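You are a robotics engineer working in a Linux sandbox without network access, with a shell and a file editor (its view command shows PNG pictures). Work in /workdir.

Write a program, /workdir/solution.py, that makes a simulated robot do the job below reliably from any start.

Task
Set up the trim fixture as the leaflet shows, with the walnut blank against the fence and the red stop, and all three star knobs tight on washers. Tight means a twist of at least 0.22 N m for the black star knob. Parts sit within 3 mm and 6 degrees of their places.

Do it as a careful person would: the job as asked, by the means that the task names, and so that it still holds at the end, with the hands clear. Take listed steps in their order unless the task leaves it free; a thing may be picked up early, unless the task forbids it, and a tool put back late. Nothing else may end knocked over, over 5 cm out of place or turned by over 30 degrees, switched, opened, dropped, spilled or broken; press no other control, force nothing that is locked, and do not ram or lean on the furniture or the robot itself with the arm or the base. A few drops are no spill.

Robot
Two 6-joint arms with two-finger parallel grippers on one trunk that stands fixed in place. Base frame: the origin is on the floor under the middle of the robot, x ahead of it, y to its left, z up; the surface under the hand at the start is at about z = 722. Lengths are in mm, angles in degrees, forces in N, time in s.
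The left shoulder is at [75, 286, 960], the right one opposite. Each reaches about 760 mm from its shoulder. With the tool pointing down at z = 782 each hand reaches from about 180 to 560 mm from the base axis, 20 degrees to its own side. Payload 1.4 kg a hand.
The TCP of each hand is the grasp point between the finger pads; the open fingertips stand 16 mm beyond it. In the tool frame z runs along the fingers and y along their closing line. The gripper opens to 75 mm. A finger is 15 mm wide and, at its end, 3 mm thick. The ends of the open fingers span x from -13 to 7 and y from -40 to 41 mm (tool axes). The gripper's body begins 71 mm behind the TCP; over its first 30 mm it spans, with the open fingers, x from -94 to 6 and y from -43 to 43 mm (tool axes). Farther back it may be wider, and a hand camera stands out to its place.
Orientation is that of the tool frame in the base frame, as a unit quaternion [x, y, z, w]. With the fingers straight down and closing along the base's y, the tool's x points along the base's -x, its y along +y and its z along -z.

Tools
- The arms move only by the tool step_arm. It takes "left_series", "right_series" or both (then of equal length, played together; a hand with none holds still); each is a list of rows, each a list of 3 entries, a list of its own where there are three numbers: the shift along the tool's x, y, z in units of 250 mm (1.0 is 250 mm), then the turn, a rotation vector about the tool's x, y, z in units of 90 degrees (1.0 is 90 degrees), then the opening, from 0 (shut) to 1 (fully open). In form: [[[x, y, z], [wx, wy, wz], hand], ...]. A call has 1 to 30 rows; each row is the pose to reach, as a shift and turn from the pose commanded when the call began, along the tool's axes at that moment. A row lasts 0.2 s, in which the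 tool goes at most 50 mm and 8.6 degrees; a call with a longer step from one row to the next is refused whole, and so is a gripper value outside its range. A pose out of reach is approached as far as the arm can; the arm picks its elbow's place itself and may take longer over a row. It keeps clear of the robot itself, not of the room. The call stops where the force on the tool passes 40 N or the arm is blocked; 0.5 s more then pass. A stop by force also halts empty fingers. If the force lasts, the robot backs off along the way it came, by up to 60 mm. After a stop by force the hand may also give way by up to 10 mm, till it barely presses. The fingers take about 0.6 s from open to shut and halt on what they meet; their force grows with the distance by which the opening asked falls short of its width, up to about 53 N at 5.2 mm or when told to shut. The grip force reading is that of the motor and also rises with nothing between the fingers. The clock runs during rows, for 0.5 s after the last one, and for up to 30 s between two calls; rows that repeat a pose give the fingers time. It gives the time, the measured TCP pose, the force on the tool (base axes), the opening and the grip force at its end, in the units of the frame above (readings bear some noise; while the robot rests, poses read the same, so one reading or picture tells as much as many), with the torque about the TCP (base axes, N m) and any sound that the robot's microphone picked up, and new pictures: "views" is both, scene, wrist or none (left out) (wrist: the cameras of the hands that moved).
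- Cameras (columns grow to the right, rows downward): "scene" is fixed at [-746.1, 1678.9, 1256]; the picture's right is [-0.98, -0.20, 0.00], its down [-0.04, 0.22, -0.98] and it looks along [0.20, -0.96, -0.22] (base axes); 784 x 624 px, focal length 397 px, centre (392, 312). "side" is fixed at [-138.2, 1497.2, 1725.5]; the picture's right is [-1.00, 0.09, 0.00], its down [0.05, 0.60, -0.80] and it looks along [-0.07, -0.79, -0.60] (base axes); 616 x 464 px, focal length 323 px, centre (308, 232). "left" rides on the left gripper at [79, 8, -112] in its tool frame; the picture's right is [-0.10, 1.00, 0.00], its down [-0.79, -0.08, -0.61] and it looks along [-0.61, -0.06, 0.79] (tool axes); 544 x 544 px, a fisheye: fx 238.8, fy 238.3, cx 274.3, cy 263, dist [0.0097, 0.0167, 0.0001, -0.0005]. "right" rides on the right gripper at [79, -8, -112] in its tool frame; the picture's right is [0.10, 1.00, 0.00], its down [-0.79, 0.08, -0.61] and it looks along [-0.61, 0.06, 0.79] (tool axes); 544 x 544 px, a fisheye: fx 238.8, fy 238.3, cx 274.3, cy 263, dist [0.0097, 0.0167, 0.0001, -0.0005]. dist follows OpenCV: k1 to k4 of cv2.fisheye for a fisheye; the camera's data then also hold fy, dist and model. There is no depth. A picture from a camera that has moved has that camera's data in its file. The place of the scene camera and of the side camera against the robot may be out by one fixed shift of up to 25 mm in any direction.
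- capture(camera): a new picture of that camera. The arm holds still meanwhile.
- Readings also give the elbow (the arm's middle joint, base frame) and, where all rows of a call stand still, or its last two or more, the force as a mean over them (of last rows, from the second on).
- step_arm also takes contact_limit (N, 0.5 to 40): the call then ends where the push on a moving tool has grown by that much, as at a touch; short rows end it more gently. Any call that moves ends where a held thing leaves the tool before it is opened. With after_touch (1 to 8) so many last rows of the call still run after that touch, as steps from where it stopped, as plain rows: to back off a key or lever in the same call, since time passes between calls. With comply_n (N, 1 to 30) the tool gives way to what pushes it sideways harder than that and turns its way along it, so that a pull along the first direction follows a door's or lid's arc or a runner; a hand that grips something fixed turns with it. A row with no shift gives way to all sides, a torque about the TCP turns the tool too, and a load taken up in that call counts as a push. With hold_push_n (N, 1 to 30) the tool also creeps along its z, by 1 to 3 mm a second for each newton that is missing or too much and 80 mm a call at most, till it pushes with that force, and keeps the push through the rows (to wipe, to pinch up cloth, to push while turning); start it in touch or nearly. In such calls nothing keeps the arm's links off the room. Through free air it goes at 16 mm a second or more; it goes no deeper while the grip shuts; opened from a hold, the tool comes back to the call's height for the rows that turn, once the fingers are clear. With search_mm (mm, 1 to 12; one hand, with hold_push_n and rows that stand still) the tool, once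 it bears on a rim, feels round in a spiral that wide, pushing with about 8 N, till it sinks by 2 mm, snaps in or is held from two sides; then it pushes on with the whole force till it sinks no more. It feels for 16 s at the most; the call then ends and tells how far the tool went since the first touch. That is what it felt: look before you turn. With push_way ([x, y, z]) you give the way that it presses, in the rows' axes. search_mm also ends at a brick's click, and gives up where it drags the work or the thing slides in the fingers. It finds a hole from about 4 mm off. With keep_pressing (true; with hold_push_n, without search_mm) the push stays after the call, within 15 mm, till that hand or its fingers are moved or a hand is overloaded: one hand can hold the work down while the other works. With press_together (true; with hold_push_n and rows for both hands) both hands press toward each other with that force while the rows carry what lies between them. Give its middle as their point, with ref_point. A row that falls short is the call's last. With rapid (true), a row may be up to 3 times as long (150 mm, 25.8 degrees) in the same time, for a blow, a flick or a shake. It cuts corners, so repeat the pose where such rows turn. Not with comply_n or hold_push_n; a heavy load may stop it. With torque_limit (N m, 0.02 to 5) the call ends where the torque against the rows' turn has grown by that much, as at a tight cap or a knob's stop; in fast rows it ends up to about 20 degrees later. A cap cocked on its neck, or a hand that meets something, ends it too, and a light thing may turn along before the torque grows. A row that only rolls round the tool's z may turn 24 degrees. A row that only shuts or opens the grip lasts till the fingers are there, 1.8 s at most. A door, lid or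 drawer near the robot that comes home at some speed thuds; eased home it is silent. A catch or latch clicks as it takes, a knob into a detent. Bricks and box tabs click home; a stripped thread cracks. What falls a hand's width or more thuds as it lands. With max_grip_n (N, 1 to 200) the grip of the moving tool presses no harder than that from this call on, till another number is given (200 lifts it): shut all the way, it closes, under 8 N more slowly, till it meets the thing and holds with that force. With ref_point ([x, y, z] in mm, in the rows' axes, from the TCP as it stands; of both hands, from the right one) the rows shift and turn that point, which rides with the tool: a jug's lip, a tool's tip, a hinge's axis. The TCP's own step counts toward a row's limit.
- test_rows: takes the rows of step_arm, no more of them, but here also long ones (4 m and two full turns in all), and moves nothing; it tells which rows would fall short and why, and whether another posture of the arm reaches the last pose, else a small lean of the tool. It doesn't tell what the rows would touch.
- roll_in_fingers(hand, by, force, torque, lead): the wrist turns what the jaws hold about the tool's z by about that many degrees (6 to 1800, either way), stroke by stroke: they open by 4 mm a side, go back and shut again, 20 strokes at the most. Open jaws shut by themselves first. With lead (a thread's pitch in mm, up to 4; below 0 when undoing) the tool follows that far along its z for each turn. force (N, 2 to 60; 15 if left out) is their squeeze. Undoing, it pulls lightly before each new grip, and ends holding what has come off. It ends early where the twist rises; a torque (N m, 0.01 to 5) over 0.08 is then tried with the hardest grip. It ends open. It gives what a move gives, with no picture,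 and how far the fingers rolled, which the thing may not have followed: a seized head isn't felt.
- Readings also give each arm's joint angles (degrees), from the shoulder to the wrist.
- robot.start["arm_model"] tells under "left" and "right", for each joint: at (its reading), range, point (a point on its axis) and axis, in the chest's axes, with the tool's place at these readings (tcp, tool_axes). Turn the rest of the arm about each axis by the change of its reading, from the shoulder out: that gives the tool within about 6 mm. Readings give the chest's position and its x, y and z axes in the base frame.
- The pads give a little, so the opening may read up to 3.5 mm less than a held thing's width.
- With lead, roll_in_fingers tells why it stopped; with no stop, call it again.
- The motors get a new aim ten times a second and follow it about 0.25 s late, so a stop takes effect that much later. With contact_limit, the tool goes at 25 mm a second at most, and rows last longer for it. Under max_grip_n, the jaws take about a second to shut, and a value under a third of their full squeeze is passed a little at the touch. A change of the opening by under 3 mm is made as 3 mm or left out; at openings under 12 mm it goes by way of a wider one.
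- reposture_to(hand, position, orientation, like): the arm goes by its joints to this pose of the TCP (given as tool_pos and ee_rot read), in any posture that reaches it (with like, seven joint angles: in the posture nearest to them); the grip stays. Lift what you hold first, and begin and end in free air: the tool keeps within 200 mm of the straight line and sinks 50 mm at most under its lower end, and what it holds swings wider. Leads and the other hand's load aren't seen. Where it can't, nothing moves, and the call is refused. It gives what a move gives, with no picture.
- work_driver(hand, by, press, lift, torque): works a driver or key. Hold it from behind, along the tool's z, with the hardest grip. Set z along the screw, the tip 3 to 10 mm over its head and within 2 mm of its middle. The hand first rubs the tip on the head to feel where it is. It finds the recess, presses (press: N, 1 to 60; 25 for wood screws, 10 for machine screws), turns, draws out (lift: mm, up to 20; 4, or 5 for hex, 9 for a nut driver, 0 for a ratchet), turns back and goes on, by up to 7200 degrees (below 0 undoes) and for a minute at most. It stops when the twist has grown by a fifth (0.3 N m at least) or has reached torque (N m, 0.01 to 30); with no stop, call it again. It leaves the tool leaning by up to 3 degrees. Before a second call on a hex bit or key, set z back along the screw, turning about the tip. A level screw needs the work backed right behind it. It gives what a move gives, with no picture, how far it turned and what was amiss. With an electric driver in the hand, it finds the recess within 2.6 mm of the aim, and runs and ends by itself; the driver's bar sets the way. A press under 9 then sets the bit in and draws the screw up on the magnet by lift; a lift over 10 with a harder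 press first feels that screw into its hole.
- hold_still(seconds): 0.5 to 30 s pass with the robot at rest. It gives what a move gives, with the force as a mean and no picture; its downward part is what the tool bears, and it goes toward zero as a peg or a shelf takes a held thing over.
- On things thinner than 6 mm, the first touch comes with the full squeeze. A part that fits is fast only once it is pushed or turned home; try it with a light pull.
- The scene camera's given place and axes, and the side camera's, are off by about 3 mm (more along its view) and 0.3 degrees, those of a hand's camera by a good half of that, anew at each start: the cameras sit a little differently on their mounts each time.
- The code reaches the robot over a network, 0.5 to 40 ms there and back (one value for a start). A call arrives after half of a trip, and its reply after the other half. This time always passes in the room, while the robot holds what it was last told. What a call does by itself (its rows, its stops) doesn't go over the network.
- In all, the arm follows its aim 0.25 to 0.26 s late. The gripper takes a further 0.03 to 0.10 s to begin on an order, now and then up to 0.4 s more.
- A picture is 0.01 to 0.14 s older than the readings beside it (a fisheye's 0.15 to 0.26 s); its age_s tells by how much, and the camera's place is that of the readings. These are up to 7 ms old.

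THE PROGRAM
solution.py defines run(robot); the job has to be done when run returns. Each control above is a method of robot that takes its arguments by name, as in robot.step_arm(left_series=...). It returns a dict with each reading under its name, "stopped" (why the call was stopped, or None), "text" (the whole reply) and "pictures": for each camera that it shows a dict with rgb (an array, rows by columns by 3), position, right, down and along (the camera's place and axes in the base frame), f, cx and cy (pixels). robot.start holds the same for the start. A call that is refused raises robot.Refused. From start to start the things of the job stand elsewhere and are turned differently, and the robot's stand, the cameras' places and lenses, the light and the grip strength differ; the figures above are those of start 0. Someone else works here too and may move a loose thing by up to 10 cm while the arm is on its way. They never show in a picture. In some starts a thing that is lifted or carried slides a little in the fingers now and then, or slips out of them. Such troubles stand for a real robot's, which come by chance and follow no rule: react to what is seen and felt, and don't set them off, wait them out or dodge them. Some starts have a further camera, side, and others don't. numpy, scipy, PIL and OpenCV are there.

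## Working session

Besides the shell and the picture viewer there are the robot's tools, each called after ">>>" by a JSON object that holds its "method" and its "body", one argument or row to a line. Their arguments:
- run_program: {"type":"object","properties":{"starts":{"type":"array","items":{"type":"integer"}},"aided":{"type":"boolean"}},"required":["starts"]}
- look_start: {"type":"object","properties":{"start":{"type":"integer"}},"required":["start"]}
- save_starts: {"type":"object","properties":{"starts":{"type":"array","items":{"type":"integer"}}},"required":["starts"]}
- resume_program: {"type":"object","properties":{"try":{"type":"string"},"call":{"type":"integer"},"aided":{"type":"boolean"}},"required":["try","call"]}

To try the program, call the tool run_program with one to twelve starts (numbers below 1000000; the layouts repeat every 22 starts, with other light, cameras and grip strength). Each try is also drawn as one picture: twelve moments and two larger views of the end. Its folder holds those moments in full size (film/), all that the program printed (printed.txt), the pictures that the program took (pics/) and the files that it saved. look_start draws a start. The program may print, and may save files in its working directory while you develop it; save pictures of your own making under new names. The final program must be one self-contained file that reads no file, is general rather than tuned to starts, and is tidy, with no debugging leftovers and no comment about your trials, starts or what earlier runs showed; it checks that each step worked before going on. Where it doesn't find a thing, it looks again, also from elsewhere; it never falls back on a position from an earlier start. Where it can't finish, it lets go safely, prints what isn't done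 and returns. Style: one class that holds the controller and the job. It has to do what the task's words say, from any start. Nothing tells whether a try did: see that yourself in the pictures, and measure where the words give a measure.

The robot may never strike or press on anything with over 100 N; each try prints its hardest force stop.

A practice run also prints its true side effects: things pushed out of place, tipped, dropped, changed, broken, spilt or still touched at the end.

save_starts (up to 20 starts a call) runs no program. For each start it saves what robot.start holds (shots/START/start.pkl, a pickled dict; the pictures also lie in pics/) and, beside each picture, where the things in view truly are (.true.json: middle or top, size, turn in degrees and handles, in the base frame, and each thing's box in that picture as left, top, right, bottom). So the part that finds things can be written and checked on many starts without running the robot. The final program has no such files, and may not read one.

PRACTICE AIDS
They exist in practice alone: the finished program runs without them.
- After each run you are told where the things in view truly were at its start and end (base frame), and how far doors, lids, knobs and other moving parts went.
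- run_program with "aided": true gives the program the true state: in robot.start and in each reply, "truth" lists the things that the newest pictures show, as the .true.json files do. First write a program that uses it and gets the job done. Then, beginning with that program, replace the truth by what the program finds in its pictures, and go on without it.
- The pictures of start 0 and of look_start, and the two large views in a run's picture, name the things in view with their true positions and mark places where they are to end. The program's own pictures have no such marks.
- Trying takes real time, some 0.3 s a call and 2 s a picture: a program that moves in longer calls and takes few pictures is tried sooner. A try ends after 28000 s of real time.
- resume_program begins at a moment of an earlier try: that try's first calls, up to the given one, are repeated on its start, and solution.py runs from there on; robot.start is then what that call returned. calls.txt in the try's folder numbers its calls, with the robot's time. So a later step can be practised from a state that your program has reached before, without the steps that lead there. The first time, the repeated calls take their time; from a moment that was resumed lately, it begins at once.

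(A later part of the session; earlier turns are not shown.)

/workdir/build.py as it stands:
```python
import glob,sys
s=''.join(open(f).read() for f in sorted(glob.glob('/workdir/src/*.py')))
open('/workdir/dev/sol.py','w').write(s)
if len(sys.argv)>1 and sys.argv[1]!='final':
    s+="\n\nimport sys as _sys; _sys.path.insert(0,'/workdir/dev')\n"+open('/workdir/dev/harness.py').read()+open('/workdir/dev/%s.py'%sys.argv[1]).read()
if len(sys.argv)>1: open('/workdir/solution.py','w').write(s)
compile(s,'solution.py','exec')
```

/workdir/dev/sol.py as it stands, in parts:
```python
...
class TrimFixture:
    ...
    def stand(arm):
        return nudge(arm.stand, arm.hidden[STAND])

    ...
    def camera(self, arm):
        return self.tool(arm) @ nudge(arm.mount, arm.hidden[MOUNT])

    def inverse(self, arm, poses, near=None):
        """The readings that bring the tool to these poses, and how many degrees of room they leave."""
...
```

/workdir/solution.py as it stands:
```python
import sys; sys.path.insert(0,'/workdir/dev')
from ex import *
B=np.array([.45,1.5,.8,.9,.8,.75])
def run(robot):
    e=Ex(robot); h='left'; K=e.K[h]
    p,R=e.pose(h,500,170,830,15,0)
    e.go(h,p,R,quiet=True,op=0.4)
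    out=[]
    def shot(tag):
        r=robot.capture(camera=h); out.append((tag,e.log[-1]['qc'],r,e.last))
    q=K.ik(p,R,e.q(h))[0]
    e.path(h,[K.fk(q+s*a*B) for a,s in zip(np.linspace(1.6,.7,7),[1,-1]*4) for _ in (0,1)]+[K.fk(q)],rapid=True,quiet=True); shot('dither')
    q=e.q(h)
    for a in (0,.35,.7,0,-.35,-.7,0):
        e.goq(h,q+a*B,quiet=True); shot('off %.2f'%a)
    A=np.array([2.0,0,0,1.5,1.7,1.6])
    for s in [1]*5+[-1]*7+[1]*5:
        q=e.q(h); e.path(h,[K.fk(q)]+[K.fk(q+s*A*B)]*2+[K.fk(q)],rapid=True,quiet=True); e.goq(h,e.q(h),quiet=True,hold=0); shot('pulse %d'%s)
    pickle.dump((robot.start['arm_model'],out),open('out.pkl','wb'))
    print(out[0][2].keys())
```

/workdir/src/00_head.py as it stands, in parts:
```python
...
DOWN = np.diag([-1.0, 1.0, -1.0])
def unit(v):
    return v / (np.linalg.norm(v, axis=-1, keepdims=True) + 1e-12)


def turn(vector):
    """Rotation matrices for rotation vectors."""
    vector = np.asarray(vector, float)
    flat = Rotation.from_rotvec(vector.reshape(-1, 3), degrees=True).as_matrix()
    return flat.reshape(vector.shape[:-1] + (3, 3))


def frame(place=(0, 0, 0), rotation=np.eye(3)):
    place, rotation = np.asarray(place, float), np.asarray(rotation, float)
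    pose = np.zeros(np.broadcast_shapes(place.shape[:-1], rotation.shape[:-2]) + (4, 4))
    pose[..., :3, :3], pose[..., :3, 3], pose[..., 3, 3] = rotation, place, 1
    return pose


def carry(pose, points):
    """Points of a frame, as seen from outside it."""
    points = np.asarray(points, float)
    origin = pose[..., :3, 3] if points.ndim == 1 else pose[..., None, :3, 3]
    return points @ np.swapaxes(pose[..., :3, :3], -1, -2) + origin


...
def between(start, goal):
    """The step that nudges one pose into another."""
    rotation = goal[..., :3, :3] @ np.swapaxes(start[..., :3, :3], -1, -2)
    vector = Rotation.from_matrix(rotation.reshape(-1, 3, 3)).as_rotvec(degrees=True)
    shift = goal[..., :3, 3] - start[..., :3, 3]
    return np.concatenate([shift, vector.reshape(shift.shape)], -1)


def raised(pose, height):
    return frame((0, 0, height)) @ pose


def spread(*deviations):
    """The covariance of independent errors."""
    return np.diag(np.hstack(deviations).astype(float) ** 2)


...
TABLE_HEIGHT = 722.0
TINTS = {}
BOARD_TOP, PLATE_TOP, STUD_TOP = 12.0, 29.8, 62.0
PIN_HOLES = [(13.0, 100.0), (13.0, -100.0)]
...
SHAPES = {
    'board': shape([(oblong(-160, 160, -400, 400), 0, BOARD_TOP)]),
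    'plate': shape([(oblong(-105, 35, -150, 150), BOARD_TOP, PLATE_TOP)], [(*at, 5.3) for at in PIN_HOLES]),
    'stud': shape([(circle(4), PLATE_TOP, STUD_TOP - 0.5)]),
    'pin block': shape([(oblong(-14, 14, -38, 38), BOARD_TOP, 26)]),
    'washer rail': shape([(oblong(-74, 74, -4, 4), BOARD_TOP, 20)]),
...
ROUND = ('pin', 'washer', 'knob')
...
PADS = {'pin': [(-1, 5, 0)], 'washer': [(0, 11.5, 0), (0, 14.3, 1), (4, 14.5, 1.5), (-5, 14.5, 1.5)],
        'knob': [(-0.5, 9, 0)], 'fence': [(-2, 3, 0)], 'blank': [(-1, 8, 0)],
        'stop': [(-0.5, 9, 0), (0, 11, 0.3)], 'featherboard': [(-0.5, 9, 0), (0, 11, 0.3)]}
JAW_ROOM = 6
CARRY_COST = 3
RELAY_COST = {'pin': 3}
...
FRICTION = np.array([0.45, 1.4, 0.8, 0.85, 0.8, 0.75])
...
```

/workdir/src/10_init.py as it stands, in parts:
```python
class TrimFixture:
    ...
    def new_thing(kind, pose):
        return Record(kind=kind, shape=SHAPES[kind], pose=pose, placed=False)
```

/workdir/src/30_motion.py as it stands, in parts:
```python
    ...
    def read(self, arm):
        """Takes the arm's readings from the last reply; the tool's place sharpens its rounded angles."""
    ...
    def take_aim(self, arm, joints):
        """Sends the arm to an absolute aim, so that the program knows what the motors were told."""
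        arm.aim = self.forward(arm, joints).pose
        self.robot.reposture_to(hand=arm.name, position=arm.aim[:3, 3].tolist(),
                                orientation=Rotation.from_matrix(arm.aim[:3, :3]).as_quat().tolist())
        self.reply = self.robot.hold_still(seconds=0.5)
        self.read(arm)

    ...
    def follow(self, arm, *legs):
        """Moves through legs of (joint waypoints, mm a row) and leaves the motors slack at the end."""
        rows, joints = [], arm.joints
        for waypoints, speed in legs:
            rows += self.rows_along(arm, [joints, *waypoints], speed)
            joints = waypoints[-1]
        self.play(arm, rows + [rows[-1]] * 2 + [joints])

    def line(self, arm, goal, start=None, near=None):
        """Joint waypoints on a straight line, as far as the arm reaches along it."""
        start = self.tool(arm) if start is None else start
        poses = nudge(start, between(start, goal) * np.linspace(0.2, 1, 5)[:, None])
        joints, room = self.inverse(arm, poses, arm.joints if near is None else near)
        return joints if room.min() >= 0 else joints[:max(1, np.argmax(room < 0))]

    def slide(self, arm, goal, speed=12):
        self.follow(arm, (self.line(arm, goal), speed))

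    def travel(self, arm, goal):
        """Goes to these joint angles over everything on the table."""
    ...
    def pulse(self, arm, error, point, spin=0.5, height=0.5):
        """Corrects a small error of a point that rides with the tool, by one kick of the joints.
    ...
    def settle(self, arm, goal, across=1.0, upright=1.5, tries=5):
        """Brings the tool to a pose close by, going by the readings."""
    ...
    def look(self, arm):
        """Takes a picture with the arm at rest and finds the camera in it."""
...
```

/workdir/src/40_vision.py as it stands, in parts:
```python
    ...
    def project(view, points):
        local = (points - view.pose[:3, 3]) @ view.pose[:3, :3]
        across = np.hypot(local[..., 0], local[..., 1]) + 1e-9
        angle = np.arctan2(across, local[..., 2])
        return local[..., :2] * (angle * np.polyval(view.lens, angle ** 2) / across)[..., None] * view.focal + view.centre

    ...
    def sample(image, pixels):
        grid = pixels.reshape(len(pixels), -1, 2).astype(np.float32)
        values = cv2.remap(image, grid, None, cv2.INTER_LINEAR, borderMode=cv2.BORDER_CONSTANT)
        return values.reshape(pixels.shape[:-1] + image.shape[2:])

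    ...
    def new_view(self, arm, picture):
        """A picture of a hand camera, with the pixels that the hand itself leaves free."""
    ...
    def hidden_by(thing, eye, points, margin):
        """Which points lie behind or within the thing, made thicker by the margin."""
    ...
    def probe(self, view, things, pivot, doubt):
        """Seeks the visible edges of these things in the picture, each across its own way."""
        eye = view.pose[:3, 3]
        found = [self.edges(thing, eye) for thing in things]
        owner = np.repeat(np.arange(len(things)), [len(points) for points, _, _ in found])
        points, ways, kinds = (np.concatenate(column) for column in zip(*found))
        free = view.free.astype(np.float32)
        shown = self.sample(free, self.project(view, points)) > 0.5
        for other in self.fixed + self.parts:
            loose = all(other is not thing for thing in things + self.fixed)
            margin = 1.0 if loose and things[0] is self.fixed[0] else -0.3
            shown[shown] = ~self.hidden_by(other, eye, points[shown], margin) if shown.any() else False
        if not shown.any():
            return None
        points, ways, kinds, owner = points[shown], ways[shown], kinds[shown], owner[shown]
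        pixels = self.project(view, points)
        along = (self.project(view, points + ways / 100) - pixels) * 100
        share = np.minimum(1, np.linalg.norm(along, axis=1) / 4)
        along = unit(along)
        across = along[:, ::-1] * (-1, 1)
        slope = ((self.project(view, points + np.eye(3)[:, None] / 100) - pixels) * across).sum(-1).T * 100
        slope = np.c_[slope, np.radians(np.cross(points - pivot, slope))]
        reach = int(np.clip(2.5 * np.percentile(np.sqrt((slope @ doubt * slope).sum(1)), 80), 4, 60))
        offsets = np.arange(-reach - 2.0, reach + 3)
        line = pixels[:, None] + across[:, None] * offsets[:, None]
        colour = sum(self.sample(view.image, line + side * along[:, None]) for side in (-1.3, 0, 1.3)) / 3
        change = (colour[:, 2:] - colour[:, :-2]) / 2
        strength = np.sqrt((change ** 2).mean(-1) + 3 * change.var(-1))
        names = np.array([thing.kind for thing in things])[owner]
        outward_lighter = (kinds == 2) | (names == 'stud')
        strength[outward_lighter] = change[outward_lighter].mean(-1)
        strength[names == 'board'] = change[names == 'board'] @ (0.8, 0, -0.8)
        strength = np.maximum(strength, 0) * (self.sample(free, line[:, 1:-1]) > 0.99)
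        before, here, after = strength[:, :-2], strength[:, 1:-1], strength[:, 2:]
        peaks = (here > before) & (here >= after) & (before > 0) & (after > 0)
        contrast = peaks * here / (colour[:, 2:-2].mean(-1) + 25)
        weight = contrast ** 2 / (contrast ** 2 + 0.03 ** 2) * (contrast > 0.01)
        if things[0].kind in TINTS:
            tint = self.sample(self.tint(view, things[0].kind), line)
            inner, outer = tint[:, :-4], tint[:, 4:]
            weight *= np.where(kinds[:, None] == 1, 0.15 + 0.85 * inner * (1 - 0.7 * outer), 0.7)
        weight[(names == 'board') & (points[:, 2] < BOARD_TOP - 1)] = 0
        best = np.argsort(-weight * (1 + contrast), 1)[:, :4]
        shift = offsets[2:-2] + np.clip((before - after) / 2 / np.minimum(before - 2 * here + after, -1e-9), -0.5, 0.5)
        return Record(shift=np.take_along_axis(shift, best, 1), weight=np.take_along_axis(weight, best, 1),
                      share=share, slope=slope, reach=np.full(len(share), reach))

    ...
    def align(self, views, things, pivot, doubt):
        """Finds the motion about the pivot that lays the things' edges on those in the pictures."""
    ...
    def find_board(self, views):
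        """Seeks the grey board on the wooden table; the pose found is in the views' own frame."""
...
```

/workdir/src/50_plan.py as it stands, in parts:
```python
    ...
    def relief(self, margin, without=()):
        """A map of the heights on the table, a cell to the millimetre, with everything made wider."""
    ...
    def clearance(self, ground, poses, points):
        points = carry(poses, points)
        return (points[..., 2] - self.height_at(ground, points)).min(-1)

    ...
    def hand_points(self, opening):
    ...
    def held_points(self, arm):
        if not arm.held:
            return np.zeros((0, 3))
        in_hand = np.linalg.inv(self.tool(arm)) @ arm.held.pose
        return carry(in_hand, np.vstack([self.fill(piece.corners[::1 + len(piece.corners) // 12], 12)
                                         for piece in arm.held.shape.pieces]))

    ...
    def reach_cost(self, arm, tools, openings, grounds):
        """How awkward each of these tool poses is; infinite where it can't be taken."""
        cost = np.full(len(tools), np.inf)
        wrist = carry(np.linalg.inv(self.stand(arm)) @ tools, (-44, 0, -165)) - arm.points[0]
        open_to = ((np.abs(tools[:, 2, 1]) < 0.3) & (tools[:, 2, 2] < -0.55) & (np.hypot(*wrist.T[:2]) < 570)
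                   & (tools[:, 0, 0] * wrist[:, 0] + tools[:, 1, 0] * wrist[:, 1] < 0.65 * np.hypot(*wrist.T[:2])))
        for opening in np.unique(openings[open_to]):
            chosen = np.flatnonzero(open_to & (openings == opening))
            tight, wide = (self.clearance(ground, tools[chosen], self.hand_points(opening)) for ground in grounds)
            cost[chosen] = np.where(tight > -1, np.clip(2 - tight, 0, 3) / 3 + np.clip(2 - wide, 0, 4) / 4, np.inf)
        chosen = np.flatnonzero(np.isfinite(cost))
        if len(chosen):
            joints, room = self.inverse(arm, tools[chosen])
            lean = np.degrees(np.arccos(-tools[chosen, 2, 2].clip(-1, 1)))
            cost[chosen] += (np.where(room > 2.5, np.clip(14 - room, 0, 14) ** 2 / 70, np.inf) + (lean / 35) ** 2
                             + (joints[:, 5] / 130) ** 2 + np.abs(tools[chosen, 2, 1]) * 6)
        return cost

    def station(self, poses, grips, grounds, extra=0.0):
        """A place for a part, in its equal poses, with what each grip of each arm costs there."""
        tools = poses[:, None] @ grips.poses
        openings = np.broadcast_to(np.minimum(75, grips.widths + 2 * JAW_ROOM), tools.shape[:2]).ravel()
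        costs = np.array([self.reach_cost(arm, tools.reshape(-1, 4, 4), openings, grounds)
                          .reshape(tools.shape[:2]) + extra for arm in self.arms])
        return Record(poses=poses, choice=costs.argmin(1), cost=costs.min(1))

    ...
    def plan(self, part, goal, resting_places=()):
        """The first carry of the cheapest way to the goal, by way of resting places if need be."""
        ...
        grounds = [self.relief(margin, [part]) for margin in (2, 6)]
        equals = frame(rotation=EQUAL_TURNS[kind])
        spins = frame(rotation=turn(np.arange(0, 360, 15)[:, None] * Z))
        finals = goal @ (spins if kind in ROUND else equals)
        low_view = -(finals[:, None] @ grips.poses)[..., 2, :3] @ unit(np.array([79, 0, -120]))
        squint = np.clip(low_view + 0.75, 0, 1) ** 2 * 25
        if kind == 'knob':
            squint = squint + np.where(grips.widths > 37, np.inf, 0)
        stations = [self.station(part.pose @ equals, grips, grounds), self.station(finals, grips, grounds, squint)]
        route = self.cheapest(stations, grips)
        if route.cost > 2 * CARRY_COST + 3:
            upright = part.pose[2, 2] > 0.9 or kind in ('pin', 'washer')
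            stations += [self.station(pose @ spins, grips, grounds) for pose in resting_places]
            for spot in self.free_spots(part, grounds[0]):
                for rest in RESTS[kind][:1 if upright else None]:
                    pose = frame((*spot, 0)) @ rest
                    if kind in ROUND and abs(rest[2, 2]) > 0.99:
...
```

```bash
cd /workdir/src
python3 - <<'E'
s=open('00_head.py').read()
s=s.replace("TINTS = {}\n","")
s=s.replace("JAW_ROOM = 6\n",'''
# Colours, as soft bounds on sums of log(R/B), log(R/G) and log brightness against the board's grey.
TINTS = {'stop': [((0, 1, 0), 0.42, 9, 0.1), ((-0.6, 1, 0), 0.05, 9, 0.05)],
         'featherboard': [((1, 0, 0), 0.8, 9, 0.15), ((-0.09, 1, 0), -9, 0.165, 0.025)],
         'fence': [((1, 0, 0), 0.44, 0.95, 0.04), ((-0.39, 1, 0), -0.06, 0.05, 0.02), ((1.5, 0, 1), 0.5, 9, 0.12)],
         'blank': [((1, 0, 0), 0.25, 1.4, 0.08), ((-0.3, 1, 0), 0.075, 0.3, 0.02), ((1.2, 0, 1), -9, 0.55, 0.1)],
         'pin': [((1, 0, 0), 0.8, 9, 0.1), ((-0.09, 1, 0), 0.15, 0.42, 0.03), ((0, 0, 1), -1.1, 9, 0.2)],
         'knob': [((0, 0, 1), -9, -0.5, 0.15), ((1, 0, 0), -9, 0.4, 0.1)]}
JAW_ROOM = 6
''')
s=s.replace("'knob': [(-0.5, 9, 0)], ","'knob': [(-0.5, 9, 0), (0, 12.5, 0.7)], ")
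open('00_head.py','w').write(s)
s=open('40_vision.py').read()
s=s.replace('''        weight[(names == 'board') & (points[:, 2] < BOARD_TOP - 1)] = 0
''','')
s=s.replace('''        shown = self.sample(free, self.project(view, points)) > 0.5
''','''        names = np.array([thing.kind for thing in things])[owner]
        shown = (self.sample(free, self.project(view, points)) > 0.5) & ((names != 'board') | (points[:, 2] > 11))
''')
s=s.replace('''        points, ways, kinds, owner = points[shown], ways[shown], kinds[shown], owner[shown]
''','''        points, ways, kinds, names = points[shown], ways[shown], kinds[shown], names[shown]
''')
s=s.replace('''        names = np.array([thing.kind for thing in things])[owner]
        outward''','''        outward''')
s=s.replace('''        owner = np.repeat(np.arange(len(things)), [len(points) for points, _, _ in found])
''','''        names = np.repeat([thing.kind for thing in things], [len(points) for points, _, _ in found])
''').replace('''        names = np.array([thing.kind for thing in things])[owner]
''','')
s=s.replace("outward_lighter = (kinds == 2) | (names == 'stud')","outward_lighter = ((kinds == 2) & (names != 'washer')) | ((kinds == 1) & (names == 'stud'))")
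s=s.replace('''    # Edges
''','''    def tint(self, view, kind):
        """How much each pixel has the colour of this kind of part, from 0 to 1."""
        if not view.tints:
            grid = np.stack(np.meshgrid(np.arange(-150, 151, 10), np.arange(-390, 391, 10), [BOARD_TOP]), -1)
            grid = grid.reshape(-1, 3)
            pixels = self.project(view, grid[~self.hidden_by(self.fixed[1], view.pose[:3, 3], grid, 3)])
            colours = self.sample(view.image, pixels)[self.sample(view.free.astype(np.float32), pixels) > 0.99]
            grey = np.median(colours, 0) if len(colours) > 20 else np.full(3, 120.0)
            red, green, blue = np.moveaxis(np.log((view.image + 2) / (grey + 2)), -1, 0)
            view.tints[None] = np.dstack([red - blue, red - green, np.maximum(red, blue)]).astype(np.float32)
        if kind not in view.tints:
            tint = 1
            for weights, low, high, soft in TINTS[kind]:
                value = view.tints[None] @ np.float32(weights)
                tint = tint * np.clip(0.5 + np.minimum(value - low, high - value) / (2 * soft), 0, 1)
            view.tints[kind] = tint
        return view.tints[kind]

    # Edges
''')
s+='''    def refine(self, part, views, doubt):
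        """Fits a part's pose to its edges in the pictures."""
        fit = self.align(views, [part], part.pose[:3, 3], doubt)
        if fit:
            part.pose = fit.motion @ part.pose
        return fit

'''
open('40_vision.py','w').write(s)
s=open('50_plan.py').read()
s=s.replace("(np.abs(tools[:, 2, 1]) < 0.3)","(np.abs(tools[:, 2, 1]) < 0.55)")
s=s.replace("def station(self, poses, grips, grounds, extra=0.0):","def station(self, poses, grips, grounds, extra=0.0, room=JAW_ROOM):").replace("grips.widths + 2 * JAW_ROOM), tools","grips.widths + 2 * room), tools")
s=s.replace("self.station(finals, grips, grounds, squint)]","self.station(finals, grips, grounds, squint, 3)]")
s+='''    def viewpoint(self, arm, point, distance, lean=20, swing=0):
        """Joint angles from which the camera sees a point clear of the fingers, leaning about so."""
        away = point - carry(self.stand(arm), arm.points[0])
        leans, swings, stretches = (grid.ravel() for grid in np.meshgrid(
            np.arange(-10, 61, 10), np.arange(-60, 61, 15), (1, 1.25, 1.6, 2.2)))
        bearing = np.degrees(np.arctan2(away[1], away[0]))
        rotations = turn((bearing + swings)[:, None] * Z) @ turn(-leans[:, None] * Y) @ DOWN
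        sight = arm.mount[:3, 3] + (distance * stretches)[:, None] * unit(np.array([-0.15, 0, 1]))
        tools = frame(point - (rotations @ sight[..., None])[..., 0], rotations)
        joints, room = self.inverse(arm, tools)
        points = np.vstack([self.hand_points(arm.opening), self.held_points(arm)])
        possible = (room > 8) & (self.clearance(self.relief(12, [arm.held]), tools, points) > 20)
        cost = ((leans - lean) / 20) ** 2 + ((swings - swing) / 25) ** 2 + (stretches - 1) * 8
        return joints[np.where(possible, cost, np.inf).argmin()] if possible.any() else None

'''
open('50_plan.py','w').write(s)
E
cat > 60_handle.py <<'E'
    # Handling

    def park(self, arm):
        """Takes an arm up to its own side, out of the other's way."""
        pose = frame(arm.points[0] * (1, 1, 0) + (260, 130 * arm.side, TABLE_HEIGHT + 250), DOWN)
        goal = self.inverse(arm, self.stand(arm) @ pose)[0]
        if np.abs(goal - arm.joints).max() > 6:
            self.travel(arm, goal)

    def use(self, arm):
        for other in self.arms:
            if other is not arm:
                self.park(other)

    def look_at(self, arm, point, distance=190, lean=20, swing=0):
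        joints = self.viewpoint(arm, np.asarray(point, float), distance, lean, swing)
        if joints is None:
            return None
        self.use(arm)
        self.travel(arm, joints)
        return self.look(arm)

    def go_over(self, arm, tool, height):
        """Travels to a place above a tool pose, or as near to that as the arm reaches."""
        self.use(arm)
        joints = self.inverse(arm, tool)[0]
        above = self.line(arm, raised(tool, height), tool, joints)[-1]
        state = self.state(arm, above)
        above[1] += (tool[2, 3] + height - state.pose[2, 3]) / state.jacobian[2, 1]
        self.travel(arm, above)

    def rise(self, arm, height, speed=15):
        goal = raised(self.tool(arm), height)
        path = self.line(arm, goal)
        state = self.state(arm, path[-1])
        last = path[-1] + np.eye(6)[1] * (goal[2, 3] - state.pose[2, 3]) / state.jacobian[2, 1]
        self.follow(arm, ([*path, last], speed))

    def pick(self, part, carry_plan):
        arm, grip = carry_plan.arm, carry_plan.grip
        part.pose = carry_plan.start
        arm.opening = min(75.0, carry_plan.width + 2 * JAW_ROOM)
        self.go_over(arm, part.pose @ grip, 45)
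        view = self.look(arm)
        self.refine(part, [view], spread([1.5, 1.5, 0.3], [0.3, 0.3, 0.01 if part.kind in ROUND[:2] else 2]))
        tool = part.pose @ grip
        self.settle(arm, raised(tool, self.tool(arm)[2, 3] - tool[2, 3]), 2, 6)
        self.slide(arm, raised(tool, 1))
        self.settle(arm, tool, 1.2, 1.2)
        self.grip(arm, 0, GRIP_FORCE)
        view = self.look(arm)
        tool = self.tool(arm)
        off_centre = carry(np.linalg.inv(tool), carry(part.pose, grip[:3, 3]))[1]
        part.pose = frame(-off_centre * tool[:3, 1]) @ part.pose
        self.refine(part, [view], spread([1.5, 1.5, 0.3], [0.5, 0.5, 0.01 if part.kind in ROUND[:2] else 2]))
        arm.held, arm.grasp = part, np.linalg.inv(self.camera(arm)) @ part.pose
        self.rise(arm, 45)

    def see_held(self, arm, doubt=0.6):
        view = self.look(arm)
        part = arm.held
        fit = self.refine(part, [view], spread([doubt] * 3, [doubt, doubt, 0.01 if part.kind in ROUND[:2] else doubt]))
        arm.grasp = np.linalg.inv(self.camera(arm)) @ part.pose
        return fit

    def tool_for(self, arm, pose):
        """The tool's pose that brings the held part to this one."""
        return pose @ np.linalg.inv(arm.held.pose) @ self.tool(arm)

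    def let_go(self, arm, room=4):
        arm.held = None
        self.grip(arm, arm.width + 2 * room + 2, GRIP_FORCE)

    def line_up(self, arm, entry, mouth, gap, shift=(0, 0, 0)):
        """Steers the held part, picture by picture, to where the shoulder alone lowers it into its entry."""
        part = arm.held
        spin = {'fence': 1.8, 'featherboard': 0.9, 'stop': 0.5}.get(part.kind, 0.02)
        for attempt in range(9):
            self.see_held(arm)
            state, point = self.state(arm), carry(part.pose, mouth)
            fall = np.cross(state.axes[1], point - state.points[1])
            target = carry(entry, mouth) + shift
            height = point[2] - target[2]
            error = np.r_[target + fall / fall[2] * height - point, between(part.pose, entry)[3:]]
            error[2] = gap - height
            self.note('line', attempt, error)
            if np.hypot(*error[:2]) < 0.35 + 0.04 * attempt and abs(error[5]) * spin < 0.35 + 0.04 * attempt \
                    and abs(error[2]) < 2.5 and np.hypot(*error[3:5]) < 1.0:
                break
            goal = frame(point + error[:3] + (fall / fall[2] - Z) * error[2] * (abs(error[2]) > 2), turn(error[3:]))
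            if abs(error[2]) <= 2:
                goal[2, 3] = point[2]
            riding = np.linalg.inv(part.pose) @ frame(point)
            for _ in range(3):
                now = part.pose @ riding
                left = between(now, goal)
                if _ and np.hypot(*left[:2]) < 0.4 and abs(left[2]) < 1.5 and abs(left[5]) * spin < 0.4:
                    break
                self.pulse(arm, left, now[:3, 3], spin, 0.4)
        return height

    def tap(self, arm, depth, wiggle=0.0):
        """Lowers the tool by the shoulder alone, softly, and stirs the wrist while it bears on something."""
        start, lever = arm.joints, -self.state(arm).jacobian[2, 1]
        shoulder = np.eye(6)[1]
        rows = [start + shoulder * (FRICTION[1] + depth / lever * share) for share in (0, 0.3, 0.6, 0.8, 1, 1, 1)]
        if wiggle:
            for index in range(20):
                size = 1 + wiggle * min(index + 1, 14) / 14
                stir = np.r_[0, 0, 0, np.cos(index * 1.1), np.sin(index * 1.1), 0]
                rows.append(rows[6] + stir * FRICTION * size)
            rows.append(rows[6])
        self.play(arm, rows)

    def note(self, *words):
        pass

E
sed -i 's/^JAW_ROOM = 6/JAW_ROOM = 6\nGRIP_FORCE = 200/' 00_head.py
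cat > 70_job.py <<'E'
    # The job

    def calibrate(self):
        views = [self.new_view(arm, self.reply['pictures'][arm.name]) for arm in self.arms]
        board, _ = self.find_board(views)
        for arm in self.arms:
            arm.stand = np.linalg.inv(board)
            self.take_aim(arm, arm.joints)
        views = []
        for arm in self.arms:
            for x, y, distance, lean, swing in ((0, 100, 400, 30, 0), (0, 280, 300, 20, 25), (0, 280, 260, 30, -35),
                                                (40, 0, 260, 30, 20), (-40, 120, 230, 0, -45)):
                views.append(self.look_at(arm, (x, y * arm.side, BOARD_TOP), distance, lean, swing * arm.side))
        return views

E
cat > ../dev/harness.py <<'E'
import pickle, time, json, glob, os, traceback
np.set_printoptions(suppress=True,linewidth=220,precision=1)
NAMES={'brass dowel pin':'pin','beech fence bar':'fence','red stop block':'stop','walnut edging blank':'blank','yellow featherboard':'featherboard','thick steel washer':'washer','black star knob':'knob'}
class Proxy:
    def __init__(s,r): s._r=r; s.n=0; s.start=r.start; s.Refused=r.Refused; s.truth={}
    def __getattr__(s,k):
        f=getattr(s._r,k)
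        def g(**kw):
            s.n+=1; r=f(**kw)
            if isinstance(r,dict) and r.get('truth'): s.truth=r['truth']
            return r
        return g
def _y0(st): return {5:40,13:40,7:90,15:90,9:190,19:190,6:240,17:240}.get(st%22,140)
class Dev(TrimFixture):
    def __init__(s,robot,ckpt=None):
        s.st=int(os.path.basename(os.getcwd()).split('start')[1].split('_')[0]) if 'start' in os.getcwd() else -1
        s.f=open('log.txt','w',buffering=1); s.vf=open('views.pkl','wb'); s.mf=open('moves.pkl','wb'); s.t0=time.time(); s.nv=0
        if ckpt:
            d=pickle.load(open(ckpt,'rb')); s.__dict__.update(d['state']); s.robot=Proxy(robot); s.robot.n=d['n']; s.reply=robot.start; s.hand_clouds={}
            for t in s.fixed+s.parts: t.shape=SHAPES[t.kind]
        else: super().__init__(Proxy(robot))
    def note(s,*w): print('%d'%s.robot.n,*[np.round(x,2) if isinstance(x,(float,np.floating)) else x for x in w],file=s.f)
    def mark(s,name):
        st={k:v for k,v in s.__dict__.items() if k not in('robot','f','vf','mf','reply','hand_clouds','t0','nv')}
        pickle.dump(dict(state=st,n=s.robot.n),open('ck_%s.pkl'%name,'wb')); s.note('== CKPT',name,'t=%.0f real=%.0f cpu=%.0f'%(s.reply['time'],time.time()-s.t0,time.process_time()))
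    def locate(s,view):
        before=view.pose; fit=super().locate(view); view.n=s.nv; s.nv+=1
        s.note('  view',view.n,view.arm.name[0],'%d/%d'%(fit.merit,fit.count) if fit else None,between(before,view.pose))
        a=view.arm
        pickle.dump(dict(n=view.n,call=s.robot.n,arm=a.name,png=cv2.imencode('.png',s.reply['pictures'][a.name]['rgb'])[1],pose=view.pose,before=before,tool=s.tool(a),joints=a.joints,width=a.width,free=np.packbits(view.free),lens=view.lens,focal=view.focal,centre=view.centre,parts=[(t.kind,(view.pose@a.grasp if a.held is t else t.pose),t.placed,a.held is t) for t in s.parts],truth=s.robot.truth),s.vf); s.vf.flush()
        return fit
    def refine(s,part,views,doubt):
        before=part.pose; fit=super().refine(part,views,doubt)
        s.note('  refine',part.kind,'%d/%d'%(fit.merit,fit.count) if fit else None,between(before,part.pose),'at',part.pose[:3,3]); return fit
    def play(s,arm,rows,views='none',**o):
        q0=arm.joints; super().play(arm,rows,views,**o)
        pickle.dump((_sys._getframe(1).f_code.co_name,arm.name,q0,np.array(rows),arm.joints,arm.held.kind if arm.held else None,arm.force),s.mf); s.mf.flush()
    def true_parts(s):
        th={}
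        for f in glob.glob(f'/workdir/shots/{s.st%22}/pics/*.true.json'):
            for t in json.load(open(f))['things']:
                if t['name'] in NAMES: th[(t['name'],tuple(t['centre']))]=t
        s.parts=[s.new_thing(NAMES[t['name']],frame(np.array(t['centre'])-(545,_y0(s.st),722)+(0,0,.5*('washer' in t['name'])),turn(t['yaw']*Z)@turn((t['tilt'] if t['tilt']>20 else 0)*X))) for t in th.values()]
    def told(s,tag=''):
        a=[a for a in s.arms if a.held]
        s.note(tag,*[(x.held.pose[:3,3],between(frame(),x.held.pose)[3:].round(1).tolist() if 0 else x.held.pose[:3,2]*57.3,'F',x.force,'w',x.width) for x in a],[l for l in s.reply['text'].split('\n') if 'sound' in l or 'hear' in l])
E
cat > ../dev/e1.py <<'E'
def run(robot):
    c=Dev(robot)
    try:
        c.true_parts(); c.calibrate(); c.mark('cal')
        pin=max([t for t in c.parts if t.kind=='pin'],key=lambda t:t.pose[1,3])
        goal=frame((*PIN_HOLES[1],37))
        p=c.plan(pin,goal); arm=p.arm; c.note('plan',arm.name,p.cost,p.final)
        c.pick(pin,p); c.told('picked'); c.mark('picked')
        entry=raised(p.end,PLATE_TOP-12); mouth=np.array([0,0,-25*p.end[2,2]])
        c.go_over(arm,c.tool_for(arm,entry),22)
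        c.see_held(arm); c.slide(arm,c.tool_for(arm,raised(entry,6)))
        for off in (0,1,2,3):
            h=c.line_up(arm,entry,mouth,4,(0,off,0)); q=arm.joints; c.told('hover')
            c.tap(arm,h+6); c.told('tapped %d'%off); c.see_held(arm); c.told('seen')
            if carry(pin.pose,mouth)[2]>PLATE_TOP-2:
                c.tap(arm,6,1.0); c.told('wiggled'); c.see_held(arm); c.told('seen')
            c.rise(arm,PLATE_TOP+6-carry(pin.pose,mouth)[2],5); c.told('up')
    except Exception: c.note(traceback.format_exc()); print(traceback.format_exc()[-600:])
E
cd ..; python3 build.py e1
```

```text
(no output)
```

>>> {"method": "run_program", "body": {
  "starts": [7,9]
}}

```text
start 7: the program ran to its end; ended at 159 s after 108 calls; force stops 1, the hardest at 40 N; side effects: tj pin0 is still touched; picture: runs/013_start7/film.png
truly, at the start (base frame, mm): brass dowel pin middle [460.0, -233.0, 759.0], turned -90.0 degrees; brass dowel pin middle [460.0, -277.0, 759.0], turned -90.0 degrees; beech fence bar middle [535.0, 302.0, 749.0], turned 177.0 degrees; red stop block middle [663.0, -144.0, 742.0], turned 56.0 degrees; walnut edging blank middle [545.0, 355.0, 744.0], turned 0.0 degrees; yellow featherboard middle [511.0, 474.0, 742.0], turned -36.0 degrees; thick steel washer middle [460.0, -172.0, 743.0], turned -90.0 degrees; thick steel washer middle [515.0, -172.0, 743.0], turned -90.0 degrees; thick steel washer middle [570.0, -172.0, 743.0], turned -90.0 degrees; black star knob middle [387.0, -112.0, 746.0], turned -99.0 degrees; black star knob middle [530.0, -245.0, 746.0], turned 0.0 degrees; black star knob middle [599.0, -272.0, 746.0], turned 127.0 degrees; studded fixture plate middle [510.0, 90.0, 759.0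], turned -90.0 degrees; fixture parts board middle [545.0, 90.0, 735.0], turned -90.0 degrees
truly, at the end (base frame, mm): brass dowel pin middle [552.0, -13.0, 778.0], turned -72.0 degrees; beech fence bar middle [535.0, 302.0, 749.0], turned 177.0 degrees; red stop block middle [663.0, -144.0, 742.0], turned 56.0 degrees; walnut edging blank middle [545.0, 355.0, 744.0], turned 0.0 degrees; yellow featherboard middle [511.0, 474.0, 742.0], turned -36.0 degrees; thick steel washer middle [515.0, -172.0, 743.0], turned -90.0 degrees; thick steel washer middle [570.0, -172.0, 743.0], turned -90.0 degrees; black star knob middle [387.0, -112.0, 746.0], turned -99.0 degrees; black star knob middle [530.0, -245.0, 746.0], turned 0.0 degrees; black star knob middle [599.0, -272.0, 746.0], turned 127.0 degrees; fixture parts board middle [545.0, 90.0, 735.0], turned -90.0 degrees; studded fixture plate middle [510.0, 90.0, 759.0], turned -90.0 degrees; trim fixture leaflet middle [820.0, 90.0, 855.0], turned -90.0 degrees
le "solution.py", line 437, in pulse
    self.play(arm, [start, kick, kick, start + step])
    ~~~~~~~~~^^^^^^^^^^^^^^^^^^^^^^^^^^^^^^^^^^^^^^^^
  File "solution.py", line 1061, in play
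    q0=arm.joints; super().play(arm,rows,views,**o)
                   ~~~~~~~~~~~~^^^^^^^^^^^^^^^^^^^^
  File "solution.py", line 365, in play
    raise RuntimeError(f'the {arm.name} arm was stopped: {reason}')
RuntimeError: the right arm was stopped: stopped in row 4 (right hand): the force on the tool passed its limit at 40 N (the readings are from after the stop); the commanded pose is now the measured one

start 9: the program ran to its end; ended at 189 s after 122 calls; force stops 0; side effects: tj pin0 is still touched; picture: runs/013_start9/film.png
truly, at the start (base frame, mm): brass dowel pin middle [460.0, -133.0, 759.0], turned -90.0 degrees; brass dowel pin middle [460.0, -177.0, 759.0], turned -90.0 degrees; beech fence bar middle [545.0, 395.0, 749.0], turned 0.0 degrees; red stop block middle [678.0, -9.0, 742.0], turned -16.0 degrees; walnut edging blank middle [545.0, 455.0, 744.0], turned 0.0 degrees; yellow featherboard middle [640.0, 524.0, 742.0], turned -176.0 degrees; thick steel washer middle [460.0, -72.0, 743.0], turned -90.0 degrees; thick steel washer middle [515.0, -72.0, 743.0], turned -90.0 degrees; thick steel washer middle [570.0, -72.0, 743.0], turned -90.0 degrees; black star knob middle [394.0, -44.0, 746.0], turned -88.0 degrees; black star knob middle [551.0, -204.0, 746.0], turned -44.0 degrees; black star knob middle [638.0, -88.0, 746.0], turned -24.0 degrees; studded fixture plate middle [510.0, 190.0, 759.0], turned -90.0 degrees; fixture parts board middle [545.0, 190.0, 735.0], turned -90.0 degrees
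truly, at the end (base frame, mm): brass dowel pin middle [555.0, 94.0, 777.0], turned -57.0 degrees; brass dowel pin middle [460.0, -177.0, 759.0], turned -90.0 degrees; beech fence bar middle [545.0, 395.0, 749.0], turned 0.0 degrees; red stop block middle [678.0, -9.0, 742.0], turned -16.0 degrees; walnut edging blank middle [545.0, 455.0, 744.0], turned 0.0 degrees; yellow featherboard middle [640.0, 524.0, 742.0], turned -176.0 degrees; thick steel washer middle [460.0, -72.0, 743.0], turned -90.0 degrees; thick steel washer middle [515.0, -72.0, 743.0], turned -90.0 degrees; thick steel washer middle [570.0, -72.0, 743.0], turned -90.0 degrees; black star knob middle [394.0, -44.0, 746.0], turned -88.0 degrees; black star knob middle [551.0, -204.0, 746.0], turned -44.0 degrees; black star knob middle [638.0, -88.0, 746.0], turned -24.0 degrees; fixture parts board middle [545.0, 190.0, 735.0], turned -90.0 degrees; studded fixture plate middle [510.0, 190.0, 759.0], turned -90.0 degrees; trim fixture leaflet middle [820.0, 190.0, 855.0], turned -90.0 degrees
```

```bash
cd /workdir; ls; ls src dev runs; wc -l src/*.py
```

```text
build.py
dev
mont.py
pics
runs
shots
solution.py
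src
start0
tab.py
dev:
G.pkl
__pycache__
cal0.pkl
cal5.pkl
e1.py
edges.py
ex.py
harness.py
kin.py
off.py
plot.py
sol.py
startviews.pkl
t1.py
t10.py
t11.py
t12.py
t13.py
t14.py
t15.py
t16.py
t17.py
t18.py
t19.py
t2.py
t20.py
t21.py
t22.py
t23.py
t3.py
t4.py
t5.py
t6.py
t7.py
t8.py
t9.py
views.pkl
vis.py

runs:
002_start1
004_start0
005_start0
006_start0
007_start0
007_start5
008_start5
009_start5
010_start0
010_start12
010_start5
011_start0
012_start0
012_start12
013_start7
013_start9

src:
00_head.py
10_init.py
20_kin.py
30_motion.py
40_vision.py
50_plan.py
60_handle.py
70_job.py
90_run.py
  190 src/00_head.py
   35 src/10_init.py
  101 src/20_kin.py
  139 src/30_motion.py
  264 src/40_vision.py
  158 src/50_plan.py
  117 src/60_handle.py
   15 src/70_job.py
    3 src/90_run.py
 1022 total
```

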